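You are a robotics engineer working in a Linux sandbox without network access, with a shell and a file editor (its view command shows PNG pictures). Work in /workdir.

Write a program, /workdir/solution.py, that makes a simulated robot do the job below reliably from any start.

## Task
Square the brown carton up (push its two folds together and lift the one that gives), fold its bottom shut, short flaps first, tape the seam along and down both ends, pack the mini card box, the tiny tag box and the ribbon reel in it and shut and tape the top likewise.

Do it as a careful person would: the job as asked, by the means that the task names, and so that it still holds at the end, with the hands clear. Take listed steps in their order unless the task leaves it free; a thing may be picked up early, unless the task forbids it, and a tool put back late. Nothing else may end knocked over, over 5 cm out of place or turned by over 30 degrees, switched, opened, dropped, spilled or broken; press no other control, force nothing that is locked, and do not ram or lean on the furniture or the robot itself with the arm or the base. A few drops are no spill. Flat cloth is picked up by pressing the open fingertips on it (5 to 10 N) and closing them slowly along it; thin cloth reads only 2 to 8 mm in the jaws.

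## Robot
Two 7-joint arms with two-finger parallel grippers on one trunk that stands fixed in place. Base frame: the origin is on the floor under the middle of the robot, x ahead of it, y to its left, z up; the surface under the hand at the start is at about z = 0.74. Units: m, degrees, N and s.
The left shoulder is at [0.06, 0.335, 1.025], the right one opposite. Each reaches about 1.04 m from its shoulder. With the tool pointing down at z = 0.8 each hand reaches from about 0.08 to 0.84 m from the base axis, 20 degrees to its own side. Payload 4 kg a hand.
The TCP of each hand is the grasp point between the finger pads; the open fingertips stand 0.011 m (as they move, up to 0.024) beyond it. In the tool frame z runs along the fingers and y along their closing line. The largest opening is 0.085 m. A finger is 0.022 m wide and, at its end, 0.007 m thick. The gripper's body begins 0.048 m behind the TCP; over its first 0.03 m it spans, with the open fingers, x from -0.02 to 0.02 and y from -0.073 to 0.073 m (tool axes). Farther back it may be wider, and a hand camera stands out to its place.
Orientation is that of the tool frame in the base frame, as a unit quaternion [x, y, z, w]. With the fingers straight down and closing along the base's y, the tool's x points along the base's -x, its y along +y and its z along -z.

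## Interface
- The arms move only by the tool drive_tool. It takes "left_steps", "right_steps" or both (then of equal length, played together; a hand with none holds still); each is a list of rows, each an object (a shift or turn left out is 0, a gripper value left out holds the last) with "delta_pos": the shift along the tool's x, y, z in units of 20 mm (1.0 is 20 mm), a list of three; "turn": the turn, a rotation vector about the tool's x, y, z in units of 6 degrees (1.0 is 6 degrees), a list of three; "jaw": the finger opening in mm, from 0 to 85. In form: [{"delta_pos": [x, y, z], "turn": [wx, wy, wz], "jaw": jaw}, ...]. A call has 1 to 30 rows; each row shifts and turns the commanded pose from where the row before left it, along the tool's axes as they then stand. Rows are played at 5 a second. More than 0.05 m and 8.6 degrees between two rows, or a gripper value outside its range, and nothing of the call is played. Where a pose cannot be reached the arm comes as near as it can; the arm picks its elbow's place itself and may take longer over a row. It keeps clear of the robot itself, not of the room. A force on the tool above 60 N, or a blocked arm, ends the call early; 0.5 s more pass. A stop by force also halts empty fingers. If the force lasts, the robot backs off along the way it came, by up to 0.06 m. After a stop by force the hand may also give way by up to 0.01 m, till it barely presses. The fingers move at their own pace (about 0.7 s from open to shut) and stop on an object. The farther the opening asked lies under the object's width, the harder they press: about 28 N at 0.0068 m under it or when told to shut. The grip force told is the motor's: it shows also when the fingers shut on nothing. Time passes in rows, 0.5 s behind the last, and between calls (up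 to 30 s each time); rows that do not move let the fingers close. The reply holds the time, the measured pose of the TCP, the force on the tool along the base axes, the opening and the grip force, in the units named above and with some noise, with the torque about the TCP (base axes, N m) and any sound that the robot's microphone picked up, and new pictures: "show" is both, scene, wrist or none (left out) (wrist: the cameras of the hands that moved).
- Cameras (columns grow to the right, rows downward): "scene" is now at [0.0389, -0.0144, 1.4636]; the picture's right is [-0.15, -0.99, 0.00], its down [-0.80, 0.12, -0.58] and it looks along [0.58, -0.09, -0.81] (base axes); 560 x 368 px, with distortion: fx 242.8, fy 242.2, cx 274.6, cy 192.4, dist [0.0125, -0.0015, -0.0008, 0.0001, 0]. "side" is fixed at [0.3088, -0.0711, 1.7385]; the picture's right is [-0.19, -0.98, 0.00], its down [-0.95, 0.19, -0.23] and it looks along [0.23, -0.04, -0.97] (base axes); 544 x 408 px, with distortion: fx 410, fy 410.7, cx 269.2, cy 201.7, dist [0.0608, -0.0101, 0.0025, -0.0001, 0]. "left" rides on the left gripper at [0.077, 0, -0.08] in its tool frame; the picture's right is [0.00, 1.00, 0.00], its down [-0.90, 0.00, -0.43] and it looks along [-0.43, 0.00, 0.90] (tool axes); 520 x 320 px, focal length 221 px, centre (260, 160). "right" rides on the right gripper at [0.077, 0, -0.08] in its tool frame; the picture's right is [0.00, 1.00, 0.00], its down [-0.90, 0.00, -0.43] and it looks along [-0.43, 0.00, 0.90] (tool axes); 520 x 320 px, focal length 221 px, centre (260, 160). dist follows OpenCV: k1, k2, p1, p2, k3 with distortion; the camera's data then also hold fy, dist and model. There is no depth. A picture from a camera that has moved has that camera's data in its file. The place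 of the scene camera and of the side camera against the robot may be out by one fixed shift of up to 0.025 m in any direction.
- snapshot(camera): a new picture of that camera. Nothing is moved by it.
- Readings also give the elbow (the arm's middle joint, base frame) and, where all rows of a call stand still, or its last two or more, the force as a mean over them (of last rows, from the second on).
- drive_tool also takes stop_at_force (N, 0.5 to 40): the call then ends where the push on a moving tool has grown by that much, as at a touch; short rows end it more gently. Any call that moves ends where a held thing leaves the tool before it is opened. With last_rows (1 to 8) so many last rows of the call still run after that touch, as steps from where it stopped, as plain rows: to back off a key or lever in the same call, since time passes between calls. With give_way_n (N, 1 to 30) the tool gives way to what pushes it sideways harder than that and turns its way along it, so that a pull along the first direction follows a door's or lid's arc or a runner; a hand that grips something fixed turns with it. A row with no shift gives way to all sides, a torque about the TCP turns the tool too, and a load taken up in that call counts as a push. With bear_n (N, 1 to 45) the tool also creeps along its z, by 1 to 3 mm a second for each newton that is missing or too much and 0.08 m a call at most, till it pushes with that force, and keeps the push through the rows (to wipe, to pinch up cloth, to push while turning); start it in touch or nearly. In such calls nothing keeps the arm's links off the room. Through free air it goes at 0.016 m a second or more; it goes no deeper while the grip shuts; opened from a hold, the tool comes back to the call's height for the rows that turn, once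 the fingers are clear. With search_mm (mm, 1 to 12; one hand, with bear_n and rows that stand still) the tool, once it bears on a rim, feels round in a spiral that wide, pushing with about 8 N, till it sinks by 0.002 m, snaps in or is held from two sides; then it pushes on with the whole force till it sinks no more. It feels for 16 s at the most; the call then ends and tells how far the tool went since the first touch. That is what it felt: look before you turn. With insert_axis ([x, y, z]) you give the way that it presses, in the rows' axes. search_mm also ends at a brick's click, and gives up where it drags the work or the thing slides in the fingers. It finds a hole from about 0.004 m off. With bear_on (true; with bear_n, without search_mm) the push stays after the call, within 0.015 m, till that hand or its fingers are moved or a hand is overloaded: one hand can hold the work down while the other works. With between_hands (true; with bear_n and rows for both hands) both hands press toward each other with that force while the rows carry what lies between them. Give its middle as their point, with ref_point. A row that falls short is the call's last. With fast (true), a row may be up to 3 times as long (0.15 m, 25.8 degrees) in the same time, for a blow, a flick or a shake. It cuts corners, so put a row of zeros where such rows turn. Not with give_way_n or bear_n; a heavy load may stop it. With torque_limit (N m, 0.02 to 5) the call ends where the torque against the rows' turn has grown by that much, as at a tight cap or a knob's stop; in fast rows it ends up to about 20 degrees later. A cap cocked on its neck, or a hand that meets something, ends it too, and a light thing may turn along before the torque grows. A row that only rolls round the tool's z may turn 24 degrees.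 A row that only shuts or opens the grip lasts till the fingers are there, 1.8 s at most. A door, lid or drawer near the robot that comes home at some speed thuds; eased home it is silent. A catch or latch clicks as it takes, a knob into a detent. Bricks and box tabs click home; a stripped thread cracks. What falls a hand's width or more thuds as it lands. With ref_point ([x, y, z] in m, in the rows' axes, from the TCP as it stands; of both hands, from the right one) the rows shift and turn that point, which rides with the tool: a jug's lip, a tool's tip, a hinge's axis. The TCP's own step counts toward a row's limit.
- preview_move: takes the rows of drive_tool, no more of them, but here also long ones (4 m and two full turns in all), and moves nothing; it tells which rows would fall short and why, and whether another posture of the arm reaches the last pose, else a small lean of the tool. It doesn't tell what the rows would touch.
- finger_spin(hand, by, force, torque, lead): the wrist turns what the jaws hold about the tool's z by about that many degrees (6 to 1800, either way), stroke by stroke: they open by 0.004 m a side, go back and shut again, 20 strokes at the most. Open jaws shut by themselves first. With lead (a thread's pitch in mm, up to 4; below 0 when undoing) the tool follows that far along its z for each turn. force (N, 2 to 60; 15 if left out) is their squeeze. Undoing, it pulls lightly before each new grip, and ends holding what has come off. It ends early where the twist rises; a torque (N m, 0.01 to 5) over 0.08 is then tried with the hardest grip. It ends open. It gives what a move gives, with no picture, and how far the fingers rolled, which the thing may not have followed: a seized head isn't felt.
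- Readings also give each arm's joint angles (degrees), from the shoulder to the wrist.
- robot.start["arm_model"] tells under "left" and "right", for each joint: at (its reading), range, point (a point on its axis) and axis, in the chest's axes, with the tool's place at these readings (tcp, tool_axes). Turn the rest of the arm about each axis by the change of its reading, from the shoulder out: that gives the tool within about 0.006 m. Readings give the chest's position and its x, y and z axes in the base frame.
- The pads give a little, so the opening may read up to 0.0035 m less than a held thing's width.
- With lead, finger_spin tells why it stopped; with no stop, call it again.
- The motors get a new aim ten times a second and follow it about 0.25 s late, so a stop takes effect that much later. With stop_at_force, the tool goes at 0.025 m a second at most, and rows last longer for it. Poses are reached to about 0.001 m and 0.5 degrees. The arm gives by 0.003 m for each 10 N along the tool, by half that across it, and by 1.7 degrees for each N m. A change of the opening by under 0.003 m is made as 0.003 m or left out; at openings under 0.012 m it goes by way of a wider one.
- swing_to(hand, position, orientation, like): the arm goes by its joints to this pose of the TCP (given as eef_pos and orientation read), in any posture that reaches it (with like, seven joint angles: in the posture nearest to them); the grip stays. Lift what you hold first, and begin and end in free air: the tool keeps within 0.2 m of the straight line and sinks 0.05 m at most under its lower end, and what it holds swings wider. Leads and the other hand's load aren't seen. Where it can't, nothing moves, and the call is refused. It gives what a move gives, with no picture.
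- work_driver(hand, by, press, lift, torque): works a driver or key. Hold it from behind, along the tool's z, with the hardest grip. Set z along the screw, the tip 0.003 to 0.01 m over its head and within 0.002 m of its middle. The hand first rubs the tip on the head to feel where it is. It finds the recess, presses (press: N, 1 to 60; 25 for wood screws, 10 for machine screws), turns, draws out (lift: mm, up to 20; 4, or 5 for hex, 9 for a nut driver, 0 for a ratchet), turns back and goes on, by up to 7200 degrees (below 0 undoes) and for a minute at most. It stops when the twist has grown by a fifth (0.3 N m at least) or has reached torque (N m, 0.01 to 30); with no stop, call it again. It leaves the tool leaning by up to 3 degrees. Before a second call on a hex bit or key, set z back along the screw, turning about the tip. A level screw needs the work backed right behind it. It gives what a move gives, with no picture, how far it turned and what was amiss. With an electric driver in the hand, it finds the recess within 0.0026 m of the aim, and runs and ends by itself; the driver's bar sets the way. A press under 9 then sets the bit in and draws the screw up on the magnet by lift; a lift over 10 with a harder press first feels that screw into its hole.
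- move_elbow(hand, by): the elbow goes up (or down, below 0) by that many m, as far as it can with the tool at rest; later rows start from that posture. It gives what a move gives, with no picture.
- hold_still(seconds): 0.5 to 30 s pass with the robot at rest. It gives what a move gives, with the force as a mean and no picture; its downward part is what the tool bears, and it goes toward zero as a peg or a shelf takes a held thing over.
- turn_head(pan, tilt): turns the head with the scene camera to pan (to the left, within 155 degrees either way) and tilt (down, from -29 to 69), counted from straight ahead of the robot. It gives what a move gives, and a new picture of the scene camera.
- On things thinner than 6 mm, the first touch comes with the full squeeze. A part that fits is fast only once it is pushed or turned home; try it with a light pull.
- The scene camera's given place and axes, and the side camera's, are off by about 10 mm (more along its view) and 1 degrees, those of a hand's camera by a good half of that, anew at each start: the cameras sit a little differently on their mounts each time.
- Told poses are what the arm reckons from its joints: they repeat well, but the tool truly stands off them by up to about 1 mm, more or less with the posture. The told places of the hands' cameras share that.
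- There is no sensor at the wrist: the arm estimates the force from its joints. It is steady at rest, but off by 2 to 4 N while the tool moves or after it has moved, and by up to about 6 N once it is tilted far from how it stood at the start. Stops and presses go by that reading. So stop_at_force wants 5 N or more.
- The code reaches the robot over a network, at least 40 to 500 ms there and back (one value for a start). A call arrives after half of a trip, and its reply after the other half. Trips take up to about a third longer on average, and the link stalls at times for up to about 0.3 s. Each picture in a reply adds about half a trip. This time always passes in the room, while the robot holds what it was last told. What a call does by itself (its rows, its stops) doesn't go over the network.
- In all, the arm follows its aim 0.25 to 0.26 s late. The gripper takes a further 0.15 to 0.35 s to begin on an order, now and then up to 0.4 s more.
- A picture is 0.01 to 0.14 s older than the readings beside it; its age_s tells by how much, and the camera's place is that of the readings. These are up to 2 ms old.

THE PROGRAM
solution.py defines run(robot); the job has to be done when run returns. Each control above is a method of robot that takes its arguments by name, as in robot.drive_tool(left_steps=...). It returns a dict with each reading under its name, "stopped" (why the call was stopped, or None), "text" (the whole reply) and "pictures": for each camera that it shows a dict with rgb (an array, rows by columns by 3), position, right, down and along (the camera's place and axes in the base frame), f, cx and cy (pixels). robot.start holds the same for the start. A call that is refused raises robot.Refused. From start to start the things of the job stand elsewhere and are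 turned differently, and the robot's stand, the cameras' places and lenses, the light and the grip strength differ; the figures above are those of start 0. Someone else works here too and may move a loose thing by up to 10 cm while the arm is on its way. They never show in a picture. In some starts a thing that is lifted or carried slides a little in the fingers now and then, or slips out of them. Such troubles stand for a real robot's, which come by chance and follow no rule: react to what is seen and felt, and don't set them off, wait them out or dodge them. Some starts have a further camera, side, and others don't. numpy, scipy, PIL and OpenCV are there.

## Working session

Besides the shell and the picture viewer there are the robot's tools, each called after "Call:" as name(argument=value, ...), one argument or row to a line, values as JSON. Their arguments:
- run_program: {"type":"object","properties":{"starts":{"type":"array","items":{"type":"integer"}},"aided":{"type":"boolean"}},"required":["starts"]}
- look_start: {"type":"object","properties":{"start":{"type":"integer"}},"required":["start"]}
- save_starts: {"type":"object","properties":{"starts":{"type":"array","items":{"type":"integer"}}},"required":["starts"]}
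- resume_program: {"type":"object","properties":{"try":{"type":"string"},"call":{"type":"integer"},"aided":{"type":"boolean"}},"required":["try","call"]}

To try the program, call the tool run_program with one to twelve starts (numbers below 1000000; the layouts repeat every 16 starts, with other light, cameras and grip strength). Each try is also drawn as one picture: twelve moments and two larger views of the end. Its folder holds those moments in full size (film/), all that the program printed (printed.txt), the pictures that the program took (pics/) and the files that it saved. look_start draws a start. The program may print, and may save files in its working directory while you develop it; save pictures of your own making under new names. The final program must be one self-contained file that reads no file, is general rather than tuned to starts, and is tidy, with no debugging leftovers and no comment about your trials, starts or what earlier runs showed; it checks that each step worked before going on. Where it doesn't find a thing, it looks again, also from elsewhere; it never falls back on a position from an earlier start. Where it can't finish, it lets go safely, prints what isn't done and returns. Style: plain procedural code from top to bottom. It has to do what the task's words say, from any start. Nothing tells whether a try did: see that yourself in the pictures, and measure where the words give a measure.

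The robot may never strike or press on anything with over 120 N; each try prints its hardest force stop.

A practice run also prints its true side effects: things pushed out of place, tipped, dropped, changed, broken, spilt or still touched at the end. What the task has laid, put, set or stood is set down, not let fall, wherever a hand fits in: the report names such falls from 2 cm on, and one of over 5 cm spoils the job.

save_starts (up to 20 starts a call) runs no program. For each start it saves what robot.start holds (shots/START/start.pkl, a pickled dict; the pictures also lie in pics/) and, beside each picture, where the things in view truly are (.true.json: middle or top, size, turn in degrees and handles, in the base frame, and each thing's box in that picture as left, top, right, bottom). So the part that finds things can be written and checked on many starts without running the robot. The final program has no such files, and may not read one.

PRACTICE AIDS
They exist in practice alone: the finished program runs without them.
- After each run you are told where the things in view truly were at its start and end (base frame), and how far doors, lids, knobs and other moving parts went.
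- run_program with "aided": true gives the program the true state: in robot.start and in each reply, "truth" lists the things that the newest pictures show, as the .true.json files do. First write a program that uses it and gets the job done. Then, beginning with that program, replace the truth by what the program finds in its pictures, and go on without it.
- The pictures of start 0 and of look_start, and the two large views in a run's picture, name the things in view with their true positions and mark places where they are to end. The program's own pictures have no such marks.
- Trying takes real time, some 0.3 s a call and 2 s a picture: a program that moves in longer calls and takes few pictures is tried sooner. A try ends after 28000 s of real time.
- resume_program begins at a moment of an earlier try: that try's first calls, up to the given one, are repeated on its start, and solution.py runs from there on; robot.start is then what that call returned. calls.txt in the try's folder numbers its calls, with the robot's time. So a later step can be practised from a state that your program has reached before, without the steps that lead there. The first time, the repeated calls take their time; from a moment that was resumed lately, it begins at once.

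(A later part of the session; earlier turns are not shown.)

```bash
cd /workdir; cat p3_job.py
```

```text
# ---------------------------------------------------------------- choosing room on the table

def clearance(centre, yaw, half_length, half_width, discs):
    """The gap between a rectangle and the nearest of the discs (x, y, radius)."""
    local = np.abs((discs[:, :2] - centre[:2]) @ yawed(yaw)[:2, :2]) - (half_length, half_width)
    return (np.linalg.norm(np.maximum(local, 0), axis=1) + np.minimum(local.max(axis=1), 0) - discs[:, 2]).min()


def lack(room, wanted):
    return max(0.0, wanted - room)


def loose_things(but=None):
    return np.array([disc for name, discs in state["discs"].items() if name != but for disc in discs])


def squaring_place(flat):
    """The middle and yaw at which the flat carton is best squared: where it lies, if there is room."""
    discs, middle, yaw = loose_things(), flat["centre"], wrapped(flat["yaw"] + 90) - 90

    def cost(shift, new_yaw):
        centre, along, across = middle + shift, heading(new_yaw), heading(new_yaw + 90)
        crowding = sum(lack(clearance(middle + shift * share, yaw + (new_yaw - yaw) * share ** 2,
                                      0.165, 0.114, discs), 0.002) for share in np.linspace(0.125, 1, 8)) / 4
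        crowding += lack(clearance(centre - 0.182 * along, new_yaw, 0.018, 0.033, discs), 0.003)
        crowding += lack(clearance(centre + 0.19 * along, new_yaw, 0.025, 0.07, discs), 0.005)
        crowding += sum(lack(table_room(centre + x * along + y * across), room)
                        for x, y, room in ((-0.17, 0, 0.02), (0, -0.08, 0), (-0.16, 0.114, 0), (0.16, 0.114, 0.01)))
        for hand, x in (("left", -0.17), ("right", 0.16)):
            span = np.linalg.norm((centre + x * along - shoulder(hand))[:2])
            crowding += lack(span, 0.30) + lack(0.60, span)
        effort = np.linalg.norm(shift) + 0.001 * abs(new_yaw - yaw)
        best_yaw = -93 + 70 * ((centre + WIDTH / 2 * along)[1] + 0.22)
        return crowding + 0.002 * lack(13, abs(new_yaw - best_yaw)) + 0.03 * effort + 0.002 * (effort > 0)

    options = itertools.product([vec(x, y, 0) for x in np.arange(-5, 6) * 0.02 for y in np.arange(-8, 6) * 0.015],
                                (yaw, -82, -92, -102))
    shift, new_yaw = min(options, key=lambda option: cost(*option))
    return middle + shift, new_yaw


def working_place():
    """Where the carton stands for the rest of the job, and the yaw of its seam.

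    The right arm can draw the gun over it only along a line that passes just outside its shoulder.
    """
    discs, places = loose_things(), []
    for span, bearing, skew in itertools.product(np.arange(0.42, 0.485, 0.01), range(8, 34, 2), (4, 6, 8, 10, 12)):
        centre, yaw = at_height(shoulder("right"), 0) + span * heading(bearing), 180 + bearing + skew
        roll, wrist = centre - 0.18 * heading(yaw), centre - 0.15 * heading(yaw) + 0.26 * heading(yaw + 90)
        cost = lack(clearance(centre, 0, 0, 0, discs), 0.125) + lack(table_room(centre), 0.13)
        cost += lack(table_room(roll), -0.005) + lack(table_room(wrist), -0.08)
        cost += 0.1 * abs(span - 0.45) + 0.0001 * abs(bearing - 16) + 0.001 * abs(skew - 8 + 150 * (span - 0.45))
        places.append((cost, centre, yaw))
    return min(places, key=lambda place: place[0])[1:]


# ---------------------------------------------------------------- squaring the carton

def slide_flat(flat, middle, yaw):
    """Slides the flat carton over the table under the fingertips of both hands."""
    start, start_yaw = flat["centre"], wrapped(flat["yaw"] + 90) - 90

    def pose(hand, share, lift):
        along = heading(start_yaw + (yaw - start_yaw) * share ** 2)
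        outward, top = (along, 0.0117) if hand == "right" else (-along, 0.0085)
        point = at_height(start + (middle - start) * share + 0.115 * outward, TABLE + top + lift)
        ahead = at_height(point - shoulder(hand), 0)
        return touching(point, UP, hand_axes(-along, unit(ahead), np.clip(130 * (0.40 - np.linalg.norm(ahead)), 0, 18)))

    for hand in HANDS:
        reach(hand, [pose(hand, 0, 0.06), pose(hand, 0, 0), pose(hand, 1, 0)])
    move_both(pose, [(0, 0.01)], step=0.02)
    move_both(pose, [(0, -0.005)], step=0.004)
    move_both(pose, [(share, -0.005) for share in np.linspace(0.1, 1, 10)], step=0.008, turn=4)
    move_both(pose, [(1, 0.05)], step=0.02)


def square_up(flat):
    """Pushes the two folds together, lifts the right one and bends the walls past square, so that they stay."""
    along, across, opened = heading(flat["yaw"]), heading(flat["yaw"] + 90), flat["angle"]
    left_fold = at_height(flat["centre"], TABLE) - along * (LENGTH + WIDTH * cos(opened)) / 2

    def fingers(hand, x, z, lean):
        outward = 1 if hand == "right" else -1
        axes = about(across, outward * lean) @ yawed(flat["yaw"]) @ DOWN
        edge = left_fold + x * along + z * UP
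        return edge - axes[:, 2] * tip_length(50) - outward * 0.011 * axes[:, 0], axes, 50

    def slide(angle):
        return WIDTH * max(0, cos(opened) - cos(min(angle, 90))) if angle > 16 else 0

    def stop(angle, lean, back=0.0, lift=0.0):
        x = 0.0015 + slide(angle) - 0.003 * sin(angle) * (angle > 16) * (1 if angle < 60 else 0.7)
        return fingers("left", x - back, 0.0012 + 0.022 * sin(lean) + lift, lean)

    def arc(angle, press, lift=0.0):
        radius = WIDTH - press
        return fingers("right", slide(angle) + LENGTH + radius * cos(angle), CARD + radius * sin(angle) + lift, 8)

    first = max(opened, 2)
    reach("left", [stop(0, 6, 0.011, 0.06), stop(0, 6), stop(90, 22)])
    reach("right", [arc(first, -0.015, 0.06), arc(first, 0), arc(90, 0), arc(137, 0)])
    if go({"left": [stop(0, 6, 0.011, 0.01)], "right": [arc(first, -0.015, 0.01)]}, step=0.008, feel=10):
        raise Trouble("something lies beside a fold")
    go({"left": [stop(0, 6, 0.007), stop(0, 6)], "right": [arc(first, -0.010), arc(first, 0.004)]}, step=0.004)
    for angle, press in ((4, 0.008), (8, 0.012), (12, 0.015), (16, 0.015)):
        if angle > opened:
            move("right", arc(angle, press), step=0.005)
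    for angle, lean, press in ((22, 6, 0.011), (30, 6, 0.010), (45, 6, 0.008), (60, 10, 0.007), (70, 16, 0.006),
                               (80, 20, 0.006), (90, 22, 0.006)):
        if angle > opened:
            go({"left": [stop(angle, lean)], "right": [arc(angle, press)]}, step=0.008, turn=5)
    move("left", stop(90, 22, 0.03), stop(90, 20, 0.06, 0.1), stop(90, 20, 0.18, 0.22))
    for angle, press in ((100, 0.004), (110, 0.002), (120, -0.001), (130, -0.002), (137, -0.002)):
        move("right", arc(angle, press), step=0.008)
    wait(100)
    move("right", arc(120, -0.001), arc(110, 0.002), arc(100, 0.003), arc(88, 0.002), step=0.008)
    move("right", arc(88, -0.02), step=0.004)
    move("right", arc(88, -0.02, 0.08))
    return {"stand": "lying", "centre": at_height(left_fold + along * (slide(90) + LENGTH / 2), 0),
            "yaw": flat["yaw"], "angle": 87}


# ---------------------------------------------------------------- moving the squared carton

def carry(start, end, half, rolls, tilts):
    """Squeezes the carton between the shut fingertips of both hands, rolls it about that line and sets it down.

    start and end are the point midway between the fingertips and the yaw of the line from left to right.
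    Of the rolls, and of the tilts by which the fingers point down, those that suit the arms are taken.
    """
    def tip(hand, first, tilt, roll, point, yaw, rolled, tilted, out):
        inward, angle = heading(yaw) * (1 if hand == "left" else -1), first + rolled * roll
        level = about(heading(yaw), angle) @ np.column_stack([UP, np.cross(inward, UP), inward])
        edge = (0.011 * abs(cos(angle)) + 0.007 * abs(sin(angle))) * UP
        tilting = about(np.cross(UP, inward), tilted * tilt)
        return point - inward * (half + out) + edge - tilting @ (edge + 0.024 * inward), tilting @ level, 0

    def plan(hand, roll):
        return max((best_posture(hand, [tip(hand, *hold, roll, *station) for station in whole])[0], hold)
                   for hold in itertools.product((90, -90), tilts))

    def pose(hand, *station):
        return tip(hand, *plans[roll][hand][1], roll, *station)

    (source, yaw), (target, new_yaw), squeeze = start, end, -0.005
    if rolls == (0,):
        aloft = [(source + 0.02 * UP, yaw, 0, 1), (target + 0.02 * UP, new_yaw, 1, 1)]
    else:
        free, free_yaw = vec(0.47, -0.16, TABLE + 0.19), new_yaw + wrapped(-88 - new_yaw) / 2
        aloft = [(at_height(source, free[2]), yaw, 0, 1), (free, free_yaw, 0, 1), (free, free_yaw, 0, 0),
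                 (free, free_yaw, 0.5, 0), (free, free_yaw, 1, 0), (free, free_yaw, 1, 1),
                 (at_height(target, free[2]), new_yaw, 1, 1)]
    aloft = [(*station, squeeze) for station in aloft]
    down, away = (target - 0.002 * UP, new_yaw, 1, 1), (target + 0.15 * UP, new_yaw, 1, 1, 0.04)
    whole = [(source + 0.13 * UP, yaw, 0, 1, 0.04), (source, yaw, 0, 1, 0.025), (source, yaw, 0, 1, squeeze), *aloft,
             (*down, squeeze), (*down, 0.03), away]
    plans = {roll: {hand: plan(hand, roll) for hand in HANDS} for roll in rolls}
    roll = max(rolls, key=lambda roll: min(plans[roll].values()))
    for hand in HANDS:
        reach(hand, [pose(hand, *station) for station in whole])
    move_both(pose, whole[1:2], step=0.025)
    move_both(pose, whole[2:3], step=0.004)
    move_both(pose, aloft + [(target + 0.008 * UP, new_yaw, 1, 1, squeeze)], step=0.012, turn=5.5)
    move_both(pose, [(*down, squeeze), (*down, 0.012)], step=0.003)
    move_both(pose, whole[-2:])


def stand_up(box):
    """Stands the lying tube on its top flaps, where it has room to be turned."""
    spot, _ = state["place"] = working_place()
    carry((at_height(box["centre"], TABLE + 0.071), box["yaw"]), (at_height(spot, TABLE + FLAP + HEIGHT / 2), -85),
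          LENGTH / 2 + CARD, (-90,), (40,))
    return {"stand": "inverted", "centre": spot, "yaw": 275, "angle": box["angle"], "flaps": (0, 0, 0, 0)}


def turn_lengthwise(box):
    """Turns the standing tube by a long flap till its seam runs toward the robot."""
    spot, travel = state["place"]
    centre, yaw = box["centre"], travel + wrapped(box["yaw"] - travel - 30, 180) + 30

    def pose(middle, now, z, opening):
        flap = middle + (WIDTH + CARD) / 2 * heading(now + 90)
        return at_height(flap, rim_height(box) + FLAP + z), yawed(now) @ DOWN, opening

    way = [pose(centre, now, -0.004, 0) for now in np.linspace(yaw, travel, 6)] + [pose(spot, travel, -0.004, 0)]
    reach("right", [pose(centre, yaw, 0.05, 44), *way])
    move("right", pose(centre, yaw, -0.005, 44), step=0.015)
    set_jaws("right", 0)
    move("right", *way[1:], step=0.01, turn=5)
    set_jaws("right", 44)
    move("right", pose(spot, travel, 0.06, 44))
    return {**box, "centre": spot, "yaw": travel}


def turn_over(box):
    """Turns the carton onto its taped bottom."""
    spot, travel = state["place"]
    carry((at_height(box["centre"], TABLE + 0.084), box["yaw"] + 90), (at_height(spot, TABLE + 0.079), travel + 90),
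          WIDTH / 2 + CARD, (180, -180), (40, 52))
    return {"stand": "upright", "centre": spot, "yaw": travel, "angle": 180 - box["angle"], "flaps": (0, 0, 0, 0)}


def out_of_place(box):
    spot, travel = state["place"]
    return np.linalg.norm(box["centre"] - spot) > 0.02 or abs(wrapped(box["yaw"] - travel, 180)) > 6


def put_in_place(box):
    spot, travel = state["place"]
    grip = rim_height(box) - 0.025
    carry((at_height(box["centre"], grip), box["yaw"] + 90), (at_height(spot, grip), travel + 90),
          WIDTH / 2 + CARD, (0,), (40, 52))
    return {**box, "centre": spot, "yaw": travel}


# ---------------------------------------------------------------- folding the flaps

def box_frame(box):
    """The middle of the upper rim, the way along the seam toward the robot, and the way to the robot's right."""
    return at_height(box["centre"], rim_height(box)), heading(box["yaw"]), heading(box["yaw"] + 90)


def on_flap(hinge, outward, angle, distance, axes, off=0.0):
    """The shut fingertips on the outer face of a flap that is folded in by an angle."""
    normal = outward * cos(angle) + UP * sin(angle)
    point = hinge + distance * (UP * cos(angle) - outward * sin(angle))
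    return touching(point + normal * (CARD + off), normal, axes)


def fold_short_flaps(box):
    """Bends both short flaps past flat and holds them there till they keep the fold.

    Over the packed things they go down till they touch them.
    """
    rim, along, _ = box_frame(box)

    def pose(hand, angle, off=0.0, lift=0.0):
        outward, axes = -along, hand_axes(-along, -along, np.interp(angle, (35, 80), (0, 14)))
        if hand == "left":
            outward, axes = along, about(along, np.interp(angle, (50, 130, 150), (28, 9, 4))) @ hand_axes(along, along, 12)
        return on_flap(rim + outward * LENGTH / 2 + (lift - 0.0045) * UP, outward, angle, 0.05, axes, off)

    first = min(box["flaps"][:2])
    deepest = 152 if box["stand"] == "inverted" else 146
    for hand in ("right", "left"):
        reach(hand, [pose(hand, first, 0.02, 0.06), pose(hand, first), pose(hand, deepest)])
    move_both(pose, [(first, 0.02)], step=0.02)
    move_both(pose, [(angle,) for angle in np.linspace(first, deepest, 11)], step=0.008)
    wait(20)
    move_both(pose, [(angle,) for angle in np.linspace(deepest, 80, 5)] + [(60, 0, 0.07)], step=0.012)
    return {**box, "flaps": (88, 88, *box["flaps"][2:])}


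def fold_long_flaps(box):
    """Folds both long flaps flat and holds them, so that they spring back only part of the way.

    Together they would wedge the short flaps between them, so the right hand backs the carton while the left folds.
    """
    rim, along, across = box_frame(box)
    axes = {"left": hand_axes(-along, -across, 40), "right": hand_axes(across, across, 30)}

    def pose(hand, angle, off=0.0, lift=0.0):
        outward = across if hand == "right" else -across
        return on_flap(rim + outward * WIDTH / 2 + lift * UP, outward, angle, 0.045, axes[hand], off)

    def backing(off):
        return touching(rim + (WIDTH / 2 + CARD + off) * across - 0.008 * UP, across, axes["right"])

    def arc(hand):
        return [pose(hand, angle) for angle in np.linspace(first[hand], 88, 8)]

    first = dict(zip(HANDS, box["flaps"][2:]))
    outside = {hand: pose(hand, min(first[hand], 0), 0.025, 0.06) for hand in HANDS}
    reach("left", [outside["left"], *arc("left")])
    reach("right", [outside["right"], backing(0.04), backing(0), *arc("right")])
    go({"left": [pose("left", first["left"], 0.02)], "right": [backing(0.04)]}, step=0.02)
    move("right", backing(0), step=0.008)
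    if move("left", *arc("left"), step=0.007, feel=30):
        go({"left": [pose("left", first["left"], 0.025), outside["left"]], "right": [backing(0.04), outside["right"]]}, step=0.015)
        raise Trouble("a long flap jams on the short ones")
    move("left", pose("left", 90, -0.006), step=0.004)
    move("right", backing(0.04), pose("right", first["right"], 0.02), step=0.015)
    move("right", *arc("right"), pose("right", 90, -0.004), step=0.007)
    wait(20)
    move_both(pose, [(75,), (60,), (45,), (30, 0.03, 0.03), (0, 0.08, 0.08)], step=0.015)
    return {**box, "flaps": (88, 88, 52, 52)}


def spread_long_flaps(box):
    """Bends both long flaps outward, to make room for the hand."""
    rim, along, across = box_frame(box)

    def pose(hand, angle, inside=0.0, lift=0.0):
        outward = across if hand == "right" else -across
        normal = outward * cos(angle) + UP * sin(angle)
        point = rim + outward * WIDTH / 2 + 0.05 * (UP * cos(angle) - outward * sin(angle)) + lift * UP
        return touching(point - normal * inside, -normal, hand_axes(across if hand == "right" else -along, outward, 15))

    for hand in HANDS:
        reach(hand, [pose(hand, 0, -0.02, 0.08), pose(hand, 0, 0.02), pose(hand, -50)])
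    move_both(pose, [(0, 0.022, 0.04), (0, 0.022)], step=0.02)
    move_both(pose, [(0,), (-17,), (-34,), (-50,)], step=0.008)
    wait(2)
    move_both(pose, [(-20,), (0, 0.005, 0.01), (0, 0, 0.07), (0, -0.10, 0.12)], step=0.015)
    return {**box, "flaps": (0, 0, -25, -25)}


# ---------------------------------------------------------------- taping

def gun_axes(travel, tilt):
    """The gun upright on the line of travel: nose down at tilt 0, and ahead of the handle above 0."""
    along = heading(travel)
    nose, roll_side = along * sin(tilt) - UP * cos(tilt), -along * cos(tilt) - UP * sin(tilt)
    return np.column_stack([nose, roll_side, np.cross(nose, roll_side)])


def gun_grasp(gun):
    axes = yawed(gun["yaw"])
    return at_height(gun["centre"], TABLE + GUN_THICKNESS / 2) + axes @ GUN_GRIP, axes @ yawed(180) @ DOWN


def gun_rest(slant=33):
    """Where the gun hangs between table and carton, with the fingers slanting down to it."""
    return vec(0.42, -0.44, 1.12), gun_axes(185, 0) @ pitched(-slant) @ yawed(180) @ DOWN


def holds_gun():
    return 17 < gap("right") < 30


def check_gun():
    if not holds_gun():
        raise Trouble("the gun isn't in the fingers")


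def gun_rising(grasp):
    """The way along which the gun turns in the fingers, by its weight, while its nose stays on the table."""
    return [shifted(grasp[:2], 0.203 * (sin(droop) * UP + (1 - cos(droop)) * grasp[1][:, 0])) for droop in (11, 22, 34)]


def take_gun():
    """Takes the gun by its handle and lets it sink to a slant in the fingers, where they hold it best against twist."""
    grasp = gun_grasp(find_gun())
    state.setdefault("gun home", grasp)
    rising = gun_rising(grasp)
    away = [shifted(rising[-1], 0.15 * UP), gun_rest(80), gun_rest()]
    reach("right", [(*shifted(grasp, 0.07 * UP), 50), grasp, *rising, *away])
    if move("right", grasp, step=0.008, feel=10):
        raise Trouble("the fingers met something over the gun's handle")
    set_jaws("right", 19)
    wait(0.5)
    move("right", *rising, step=0.008)
    set_jaws("right", 0)
    wait(0.5)
    check_gun()
    move("right", *away, step=0.03, turn=6)
    check_gun()


def put_gun_back():
    grasp = state["gun home"]
    rising = gun_rising(grasp)
    move("right", gun_rest(), gun_rest(80), shifted(rising[-1], 0.15 * UP), shifted(rising[-1], 0.04 * UP), step=0.03, turn=6)
    move("right", *rising[::-1], shifted(grasp, 0.002 * UP), step=0.008)
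    set_jaws("right", 50)
    move("right", shifted(grasp, 0.12 * UP))


def lay_tape(box):
    """Rolls the tape up the far end, along the seam and down the near end, and cuts it there.

    x runs along the seam from its middle toward the robot, z up from the rim; both tell the roller's axle.
    """
    def gun_pose(x, z, tilt):
        rim, along, _ = box_frame(box)
        axes = gun_axes(box["yaw"], tilt)
        return rim + x * along + (z + 0.0025) * UP + axes @ held["tcp"], axes @ held["tool"]

    def press(x, z, tilt, inward, depth, force, stiffness):
        """Presses the roller from free air on a face, and returns the depth that gives the force."""
        rim, along, _ = box_frame(box)
        settle("right")
        unloaded = wrench("right")
        for attempt in range(3):
            move("right", gun_pose(x + depth * inward[0], z + depth * inward[1], tilt), step=0.004)
            felt = push_at("right", rim + x * along + z * UP, -inward[0] * along - inward[1] * UP, unloaded)
            print('>> press', inward, depth, felt)
            if abs(felt - force) < 0.15 * force or attempt == 2:
                return depth
            depth += np.clip(0.7 * (force - felt) / stiffness, -0.003, 0.004)

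    def hold(z):
        rim, along, _ = box_frame(box)
        back = heading(box["yaw"] - 35)
        return touching(rim + 0.07 * along + (CARD + z) * UP, UP, hand_axes(-back, back, 24), 56)

    def pin(z, aside):
        rim, along, across = box_frame(box)
        return touching(rim - 0.062 * along - aside * across + (CARD + z) * UP, UP, hand_axes(-along, -across, 45))

    wall = LENGTH / 2 + CARD
    off_wall, top = wall + ROLLER_RADIUS, ROLLER_RADIUS - 0.005
    beside = shifted(hold(0.06), -0.15 * heading(box["yaw"] + 90))
    reach("left", [hold(0.09), hold(0), beside, pin(0.05, 0.1), pin(0, 0)])
    move("left", hold(0.05), step=0.008)
    move("left", hold(-0.011), step=0.008)
    box = find_box({**box, "flaps": (90, 90, 90, 90)}, stay=True)
    held = gun_in_hand()

    move("right", gun_pose(-0.11, 0.06, -18), gun_pose(-0.124, 0.02, -12), gun_pose(-0.122, -0.058, 2), step=0.025)
    far = press(-off_wall, -0.058, 2, (1, 0), 0.018, 5.8, 300) - off_wall
    move("right", gun_pose(far, -0.005, -6), gun_pose(far, 0.015, -9), gun_pose(0.008 - wall, top, -10), step=0.004, turn=3)
    move("right", gun_pose(0, top, 0), step=0.008)

    move("left", hold(0.03), beside, pin(0.05, 0.1), pin(0.015, 0.053), step=0.03, turn=6)
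    move("left", pin(-0.012, 0.053), step=0.006)
    look_at_far_end(box)
    move("right", gun_pose(0, top, 0), gun_pose(wall - 0.002, top, 0), step=0.008)
    move("left", pin(0.01, 0.053), pin(0.01, 0), pin(-0.014, 0), step=0.008)

    move("right", gun_pose(wall + 0.004, 0.012, 0), gun_pose(wall + 0.012, 0.014, -20), gun_pose(wall + 0.016, 0.012, -57),
         step=0.008, turn=5)
    held = gun_in_hand()
    move("right", gun_pose(off_wall + 0.007, -0.004, -57), step=0.006)
    near = off_wall - press(off_wall, -0.004, -57, (-1, 0), 0.011, 6.5, 580)
    move("right", gun_pose(near, -0.06, -57), step=0.004)
    for tilt in (-48, -40, -33):
        blade = gun_axes(box["yaw"], tilt) @ (GUN_ROLLER - GUN_BLADE) @ heading(box["yaw"])
        move("right", gun_pose(near + 0.002 + max(0, blade - ROLLER_RADIUS), -0.06, tilt), step=0.006, turn=3)
        if "snap" in state["readings"]["text"]:
            break
    move("right", gun_pose(0.145, -0.06, max(tilt, -40)), step=0.006)
    move("right", gun_pose(0.15, 0.05, -25), gun_rest(), step=0.025, turn=6)
    move("left", pin(0.03, 0), pin(0.10, 0.10))
    return box


# ---------------------------------------------------------------- packing

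def grasp_for(name, item):
    """The best grasp of a thing across its width, or None where the arm can't take it as it lies."""
    _, width, height = ITEMS[name]

    def grasp(azimuth):
        axes = hand_axes(heading(azimuth), -heading(azimuth), GRASP_LEAN)
        return at_height(item["centre"], TABLE + grasp_height(name)) - 0.004 * heading(azimuth), axes, 1000 * width + 24

    def worth(azimuth):
        pose = grasp(azimuth)
        room = clearance(pose[0], azimuth + 90, pose[2] / 2000 + 0.008, 0.012, loose_things(but=name))
        comfort = best_posture("left", [shifted(pose, 0.06 * UP), pose])[0]
        return min(comfort, 24) - 100 * (comfort < 2) - 2000 * lack(room, 0.005)

    turns = range(0, 360, 45) if name == "ribbon reel" else (0, 180)
    best, azimuth = max((worth(item["yaw"] + turn), item["yaw"] + turn) for turn in turns)
    return grasp(azimuth) if best > -50 else None


def grasp_height(name):
    return max(ITEMS[name][2] - 0.002, 0.027)


def draw_nearer(name, item):
    """Hooks the fingertips behind a thing that lies too far off and draws it over the table."""
    inward = unit(at_height(vec(0.2, 0.25, 0) - item["centre"], 0))
    behind = np.hypot(*ITEMS[name][:2]) / 2 + 0.02

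    def pose(drawn, lift):
        tip = at_height(item["centre"], TABLE + 0.008 + lift) + (drawn - behind) * inward
        return touching(tip, UP, hand_axes(-inward, inward, 30), 22)

    reach("left", [pose(0, 0.06), pose(0, 0), pose(0.13, 0)])
    move("left", pose(0, 0), step=0.008, feel=10)
    move("left", pose(0.13, 0), pose(0.12, 0.01), pose(0.11, 0.07), step=0.008)
    return {**item, "centre": item["centre"] + 0.10 * inward}


def pick_up(name):
    """Takes a thing from the table; it is looked at once more from just above, in case it has been moved."""
    item = find_item(name)
    for _ in range(5):
        grasp = grasp_for(name, item)
        if grasp is None:
            draw_nearer(name, item)
            item = find_item(name)
            continue
        reach("left", [shifted(grasp, 0.05 * UP), grasp])
        planned, item = item, find_item(name, stay=True)
        if (np.linalg.norm(item["centre"] - planned["centre"]) < 0.005
                and (name == "ribbon reel" or abs(wrapped(item["yaw"] - planned["yaw"], 180)) < 5)):
            break
    else:
        raise Trouble(f"the {name} can't be taken where it lies")
    if move("left", shifted(grasp, item["centre"] - planned["centre"]), step=0.008, feel=10):
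        move("left", shifted(grasp, 0.06 * UP))
        raise Trouble(f"the fingers met something over the {name}")
    set_jaws("left", 1000 * ITEMS[name][1] - 5)
    wait(0.5)
    move("left", shifted(aimed("left"), 0.05 * UP), step=0.015)
    check_held(name)


def check_held(name):
    if abs(gap("left") - 1000 * ITEMS[name][1] + 1.5) > 3:
        raise Trouble(f"the {name} isn't in the fingers")


def pack(name, box, end):
    """Picks a thing up and sets it down in the carton: at its near end (1), its far end (-1) or the middle (0)."""
    width = ITEMS[name][1]

    def inside(z, x=1.0):
        rim, along, across = box_frame(box)
        tilt = 25 * abs(end)
        axes = about(across, -end * 25) @ hand_axes(across, -across, GRASP_LEAN)
        floor = TABLE + 2 * CARD + grasp_height(name) * cos(tilt) + width / 2 * sin(tilt)
        return at_height(rim + end * x * (0.0705 - width / 2) * along + 0.005 * across, floor + z), axes

    pick_up(name)
    reach("left", [inside(0.22, 0.7), inside(0)])
    check_held(name)
    box = find_box(box, stay=True)
    move("left", inside(0.15, 0.7))
    move("left", inside(0.06, 0.7), inside(0.03), inside(0.002), step=0.008, feel=8)
    low = aimed("left")
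    if low[0][2] > inside(0.036)[0][2]:
        move("left", inside(0.2, 0.7), step=0.02)
        raise Trouble(f"the {name} met something on its way into the carton")
    set_jaws("left", 1000 * width + (14 if end else 8))
    wait(0.5)
    move("left", shifted(low, -0.035 * low[1][:, 2]), step=0.008)
    move("left", inside(0.08, 0.6), inside(0.2, 0.6), step=0.02)
    return box


def make_room(box):
    """Opens the fingers between the two boxes, which slides them to the ends of the carton."""
    rim, _, across = box_frame(box)

    def pose(z, opening):
        return at_height(rim + 0.005 * across, TABLE + 0.046 + z), hand_axes(across, -across, GRASP_LEAN), opening

    reach("left", [pose(0.19, 15), pose(0, 15)])
    move("left", pose(0.05, 15), step=0.02)
    if not move("left", pose(0, 15), step=0.008, feel=8):
        move("left", *[pose(0, opening) for opening in (30, 45, 55, 63)])
        set_jaws("left", 40)
    move("left", pose(0.19, 40), step=0.025)
    return box


# ---------------------------------------------------------------- the job

def shut_and_tape(box):
    if out_of_place(box):
        box = find_box(put_in_place(box))
    box = find_box(fold_short_flaps(box))
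    box = find_box(fold_long_flaps(box))
    take_gun()
    box = lay_tape(find_box(box))
    put_gun_back()
    look_at_tape(box)
    return find_box(box)


def run(robot):
    state.update(robot=robot, readings=dict(robot.start))
    load_arms(robot.start)
    state["aim"] = {hand: measured(hand) for hand in HANDS}
    flat = survey()
    middle, yaw = squaring_place(flat)
    if np.linalg.norm(middle - flat["centre"]) > 0.005 or abs(wrapped(yaw - flat["yaw"])) > 3:
        slide_flat(flat, middle, yaw)
        flat = find_box({**flat, "centre": middle, "yaw": yaw})
    box = find_box(square_up(flat))
    box = find_box(stand_up(box))
    box = find_box(turn_lengthwise(box))
    box = shut_and_tape(box)
    box = find_box(turn_over(box))
    box = find_box(spread_long_flaps(box))
    for name, end in zip(ITEMS, (-1, 1, 0)):
        if end == 0:
            make_room(box)
        box = find_box(pack(name, box, end))
    shut_and_tape(box)
    for hand in HANDS:
        park(hand)
```

```bash
cd /workdir; cat p2_stub.py; echo -------; cat devtruth.py; echo -------; cat devlog.py; echo ------; cat dd.py; echo -----; cat dv.py
```

```text
def rim_height(box):
    return TABLE + HEIGHT + (FLAP + 0.0005 if box["stand"] == "inverted" else 0.0025)


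def table_room(point):
    l = state['leaflet']; x, y, _ = (point - l['centre']) @ yawed(l['yaw'])
    d = np.array([abs(x) - .21, -.0965 - y])
    return np.linalg.norm(np.maximum(d, 0)) + min(d.max(), 0)


def gun_discs(gun):
    spots = ((-0.14, -0.017, 0.016), (-0.10, -0.017, 0.02), (-0.06, -0.017, 0.02), (0.037, 0.0075, 0.058), (0.10, -0.03, 0.025), (0.14, -0.05, 0.016))
    return [(*(gun["centre"] + yawed(gun["yaw"]) @ vec(x, y, 0))[:2], radius) for x, y, radius in spots]


def item_discs(name, item):
    length, width, _ = ITEMS[name]
    radius = width / 2 * (1 if name == "ribbon reel" else 1.2)
    return [(*(item["centre"] + side * (length - width) / 2 * heading(item["yaw"]))[:2], radius) for side in (-1, 1)]


def box_viewpoint(box):
    height = {"lying": 0.07 * sin(box["angle"]), "inverted": 0.125, "upright": 0.08}[box["stand"]]
    axes = hand_axes(heading(-75), heading(105), 36)
    return at_height(box["centre"], TABLE + height) - 0.27 * axes[:, 2], axes, 85
-------


# ================= dev: truth instead of vision
def shoot(*cams):
    return {c: note(state['robot'].snapshot(camera=c))['pictures'][c] for c in cams}
def survey():
    for h in HANDS: park(h)
    note(state['robot'].turn_head(pan=-12, tilt=54))
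    dump('survey', shoot('scene'))
    flat = true_box({'yaw': -90}); print('>> flat', flat, things_line())
    for h in HANDS:
        for a in (-120, 0, 120):
            reach(h, [viewpoint(h, at_height(flat['centre'], TABLE), .29, a)]); dump('calib', shoot(h))
        park(h)
    state['leaflet'] = true_thing('carton leaflet') if 'carton leaflet' in TRUTH else {'centre': vec(.88, -.15, 0), 'yaw': -90}
    return find_box(flat)
def find_box(box, stay=False):
    if not stay:
        if not holds_gun(): park('right')
        reach('left', [box_viewpoint(box)])
    pics = shoot('scene', 'left'); t = true_box(box); dump('box', pics, expect=box, true=t, stay=stay, where=_where())
    dev_discs()
    print('>> #%d t%.0f box' % (state['calls'], state['readings']['time']), t['stand'], t['centre'][:2].round(3), 'z%.3f y%.0f a%.1f' % (t['z'], t['yaw'], t['angle']), 'd', ((t['centre'] - box['centre'])[:2] * 1000).round(), '%.0f' % (t['yaw'] - box['yaw']), true_flaps())
    if t['stand'] != box['stand']: raise Trouble('stand')
    return t
def find_gun():
    g = true_thing('red tape gun'); reach('right', [viewpoint('right', at_height(g['centre'], TABLE + .03), .2)]); dump('gun', shoot('right'))
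    print('>> gun', TRUTH['red tape gun']['centre'], TRUTH['red tape gun']['yaw']); return true_thing('red tape gun')
def find_item(n, stay=False):
    i = true_thing(n)
    if not stay: reach('left', [viewpoint('left', at_height(i['centre'], TABLE + .03), .15)])
    dump('item', shoot('left'), name=n)
    print('>> item', things_line()); return true_thing(n)
def gun_in_hand():
    pics = shoot('right'); h = true_held(); dump('held', pics, true=h)
    print('>> #%d held' % state['calls'], (h['tcp'] + GUN_ROLLER).round(4), 'rot', h['rot'].round(1), 'roller', h['roller'].round(3)); return h
def look_at_tape(box): pass
HELD = False
def look_at_far_end(box): dump('far', shoot('left'), true=true_box(box))
-------


# ================= dev: logging
import sys, pickle, time, traceback
np.set_printoptions(precision=4, suppress=True, linewidth=200)
_log = open('log.txt', 'w'); TRUTH = {}; DUMP = []
def print(*a):
    _log.write(' '.join(str(x) for x in a) + '\n'); _log.flush()
def _where():
    f = sys._getframe(2); names = []
    while f:
        if f.f_code.co_name in globals() and f.f_code.co_name not in ('go', 'move', 'move_both', 'run', '_run', 'shut_and_tape', 'note', 'attempt'): names.append('%s:%d' % (f.f_code.co_name, f.f_lineno))
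        f = f.f_back
    return '.'.join(n.split(':')[0] for n in names[:0:-1]) + '.' + (names[0] if names else '')
_note = note
def note(reply):
    for t in reply.get('truth') or []: TRUTH[t['name']] = t
    state['calls'] = state.get('calls', 0) + 1
    return _note(reply)
_go = go
def go(ways, **kw):
    try: return _go(ways, **kw)
    finally:
        r = state['readings']
        for h, w in ways.items():
            p, R = measured(h)
            print(' #%d t%.0f' % (state['calls'], r['time']), _where(), h[0], p.round(3), 'e', ((p - w[-1][0]) * 1000).round().astype(int), '%.1f' % angle_between(R, w[-1][1]), 'F', reading(h, 'force').round().astype(int), 'T', reading(h, 'ft_torque').round(1), 'g%.1f' % gap(h), 'q', reading(h, 'joint angles').round().astype(int))
        if r['stopped']: print('>> STOPPED', r['stopped'])
        for l in r['text'].split('\n'):
            if 'short' in l or 'sound' in l or 'heard' in l: print('>> TEXT', l[:300])
_swing = swing
def swing(hand, pose, posture):
    _swing(hand, pose, posture); print(' #%d swing' % state['calls'], _where(), hand, posture.round(), reading(hand, 'joint angles').round())
def dump(tag, pics, **extra):
    DUMP.append({'tag': tag, 'call': state['calls'], 'pics': {c: {**{k: v for k, v in p.items() if k != 'rgb'}, 'png': cv2.imencode('.png', np.asarray(p['rgb']))[1].tobytes()} for c, p in pics.items()},
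        'truth': dict(TRUTH), 'hands': {h: (*measured(h), gap(h)) for h in HANDS}, **extra})
    if len(DUMP) % 8 == 0: pickle.dump(DUMP, open('dump.pkl', 'wb'))
def true_box(box):
    c = dict(TRUTH['brown carton']); i = TRUTH['brown carton inside']
    if box.get('stand', 'lying') == 'lying' and abs(i['top'][2] - .811) < .002:
        c.update(yaw=i['yaw'], centre=vec(*i['top']) + .04 * heading(i['yaw'] + 90) - .069 * UP)
    X = heading(c['yaw']); Y = np.cross(UP, X)
    d = vec(*TRUTH['brown carton inside']['top']) - c['centre']
    roll = wrapped(np.degrees(np.arctan2(d @ UP, d @ Y) - np.arctan2(0.069, -0.04)))
    for t in state['readings'].get('truth') or []:
        if t['name'][13:] in ('left wall', 'right wall'): state['th'] = t['now']
        if t['name'][13:] == 'back wall': state['th'] = 180 - t['now']
    th = state.get('th', 2)
    centre = c['centre'] + yawed(c['yaw']) @ about((1, 0, 0), roll) @ vec(0.0675 * cos(th), 0, 0.00175 + 0.0675 * sin(th))
    stand = 'lying' if abs(roll) < 45 else 'inverted' if -135 < roll < 0 else 'upright' if 0 < roll < 135 else 'back'
    yaw = c['yaw'] if stand == 'lying' else box['yaw'] + wrapped(c['yaw'] - box['yaw'], 180)
    return {**box, 'stand': stand, 'centre': at_height(centre, 0), 'yaw': yaw, 'angle': 180 - th if stand == 'upright' else th, 'z': centre[2], 'roll': roll}
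def true_flaps():
    return ' '.join('%s=%.0f' % (''.join(w[0] for w in n.split()[2:4]), t['now']) for n, t in sorted(TRUTH.items()) if 'flap' in n and abs(t['now']) > 1.5)
def true_thing(n):
    t = TRUTH[n]; return {'centre': at_height(t['centre'], 0), 'yaw': t['yaw']}
def true_held():
    from scipy.optimize import least_squares
    g = TRUTH['red tape gun']; p, R = measured('right')
    c = vec(*g['centre']); hd = vec(*g['handles'][0]); R0 = R @ (yawed(180) @ DOWN).T
    def res(x):
        G = R0 @ Rotation.from_rotvec(x).as_matrix()
        return np.r_[(G @ vec(-0.0928, -0.017, 0) - (hd - c)) / 0.0005, (np.degrees(np.arccos(G[2, 2])) - g['tilt']) / 0.4, x[0] / 0.03, x[2] / 0.03,
            wrapped(np.degrees(np.arctan2(G[1, 0], G[0, 0])) - g['yaw']) / 0.4 * np.hypot(G[0, 0], G[1, 0])]
    s = least_squares(res, np.zeros(3)); G = R0 @ Rotation.from_rotvec(s.x).as_matrix()
    return {'droop': np.degrees(s.x[1]), 'tcp': G.T @ (p - c) - GUN_ROLLER, 'tool': G.T @ R, 'rot': np.degrees(s.x), 'roller': c + G @ GUN_ROLLER}
def things_line():
    return ' | '.join('%s %s y%.0f t%.0f' % (n.split()[1], TRUTH[n]['centre'], TRUTH[n]['yaw'], TRUTH[n].get('tilt', 0)) for n in (*ITEMS, 'red tape gun') if n in TRUTH)
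_run = run
def run(robot):
    for t in robot.start.get('truth') or []: TRUTH[t['name']] = t
    t0 = time.time()
    try: _run(robot)
    except Exception: print('>> ERROR', traceback.format_exc())
    print('>> END real %.0f s' % (time.time() - t0), things_line(), true_flaps()); pickle.dump(DUMP, open('dump.pkl', 'wb'))
def dev_discs():
    state['discs'] = {n: item_discs(n, true_thing(n)) for n in ITEMS if n in TRUTH}
    if 'red tape gun' in TRUTH: state['discs']['gun'] = gun_discs(true_thing('red tape gun'))
------
import pickle, glob, numpy as np, cv2
def load(run):
    D = pickle.load(open(f'runs/{run}/dump.pkl', 'rb'))
    for d in D:
        for p in d['pics'].values():
            p['rgb'] = cv2.imdecode(np.frombuffer(p['png'], np.uint8), 1)
    return D
RUNS = [r.split('/')[1] for r in sorted(glob.glob('runs/*/dump.pkl'))]
def mont(ims, cols, path='tmp/v.png', scale=1):
    ims = [cv2.resize(i, None, fx=scale, fy=scale, interpolation=cv2.INTER_AREA if scale < 1 else cv2.INTER_CUBIC) for i in ims]
    h = max(i.shape[0] for i in ims); w = max(i.shape[1] for i in ims); rows = -(-len(ims) // cols)
    out = np.zeros((rows * h, cols * w, 3), np.uint8)
    for k, i in enumerate(ims): out[k // cols * h:k // cols * h + i.shape[0], k % cols * w:k % cols * w + i.shape[1]] = i if i.ndim == 3 else i[..., None]
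    cv2.imwrite(path, out[..., ::-1])
-----
import sys, pickle, cv2, numpy as np
def load(run):
    D = pickle.load(open(f'runs/{run}/dump.pkl', 'rb'))
    for d in D:
        for p in d['pics'].values(): p['rgb'] = cv2.imdecode(np.frombuffer(p['png'], np.uint8), 1)
    return D
def sheet(imgs, cols, out, scale=1):
    imgs = [cv2.resize(i, None, fx=scale, fy=scale, interpolation=cv2.INTER_CUBIC if scale > 1 else cv2.INTER_AREA) for i in imgs]
    h = max(i.shape[0] for i in imgs); w = max(i.shape[1] for i in imgs)
    M = np.zeros((h * -(-len(imgs) // cols), w * cols, 3), np.uint8)
    for k, i in enumerate(imgs): M[k // cols * h:k // cols * h + i.shape[0], k % cols * w:k % cols * w + i.shape[1]] = i
    cv2.imwrite(out, M[..., ::-1])
if __name__ == '__main__':
    D = load(sys.argv[1])
    if len(sys.argv) == 2: print(' '.join('%d:%s#%d%s' % (i, d['tag'], d['call'], ''.join(c[0] for c in d['pics'])) for i, d in enumerate(D)))
    else:
        imgs = []
        for a in sys.argv[4:]:
            a, _, crop = a.partition('@'); c = {'s': 'scene', 'l': 'left', 'r': 'right'}[a[-1]]; i = D[int(a[:-1])]['pics'][c]['rgb'].copy()
            if crop: l, t, r, b = map(int, crop.split(',')); i = i[t:b, l:r].copy()
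            cv2.putText(i, a, (3, 12), 0, .4, (255, 255, 0)); imgs.append(i)
        sheet(imgs, int(sys.argv[2]), 'tmp/v.png', float(sys.argv[3]))
```

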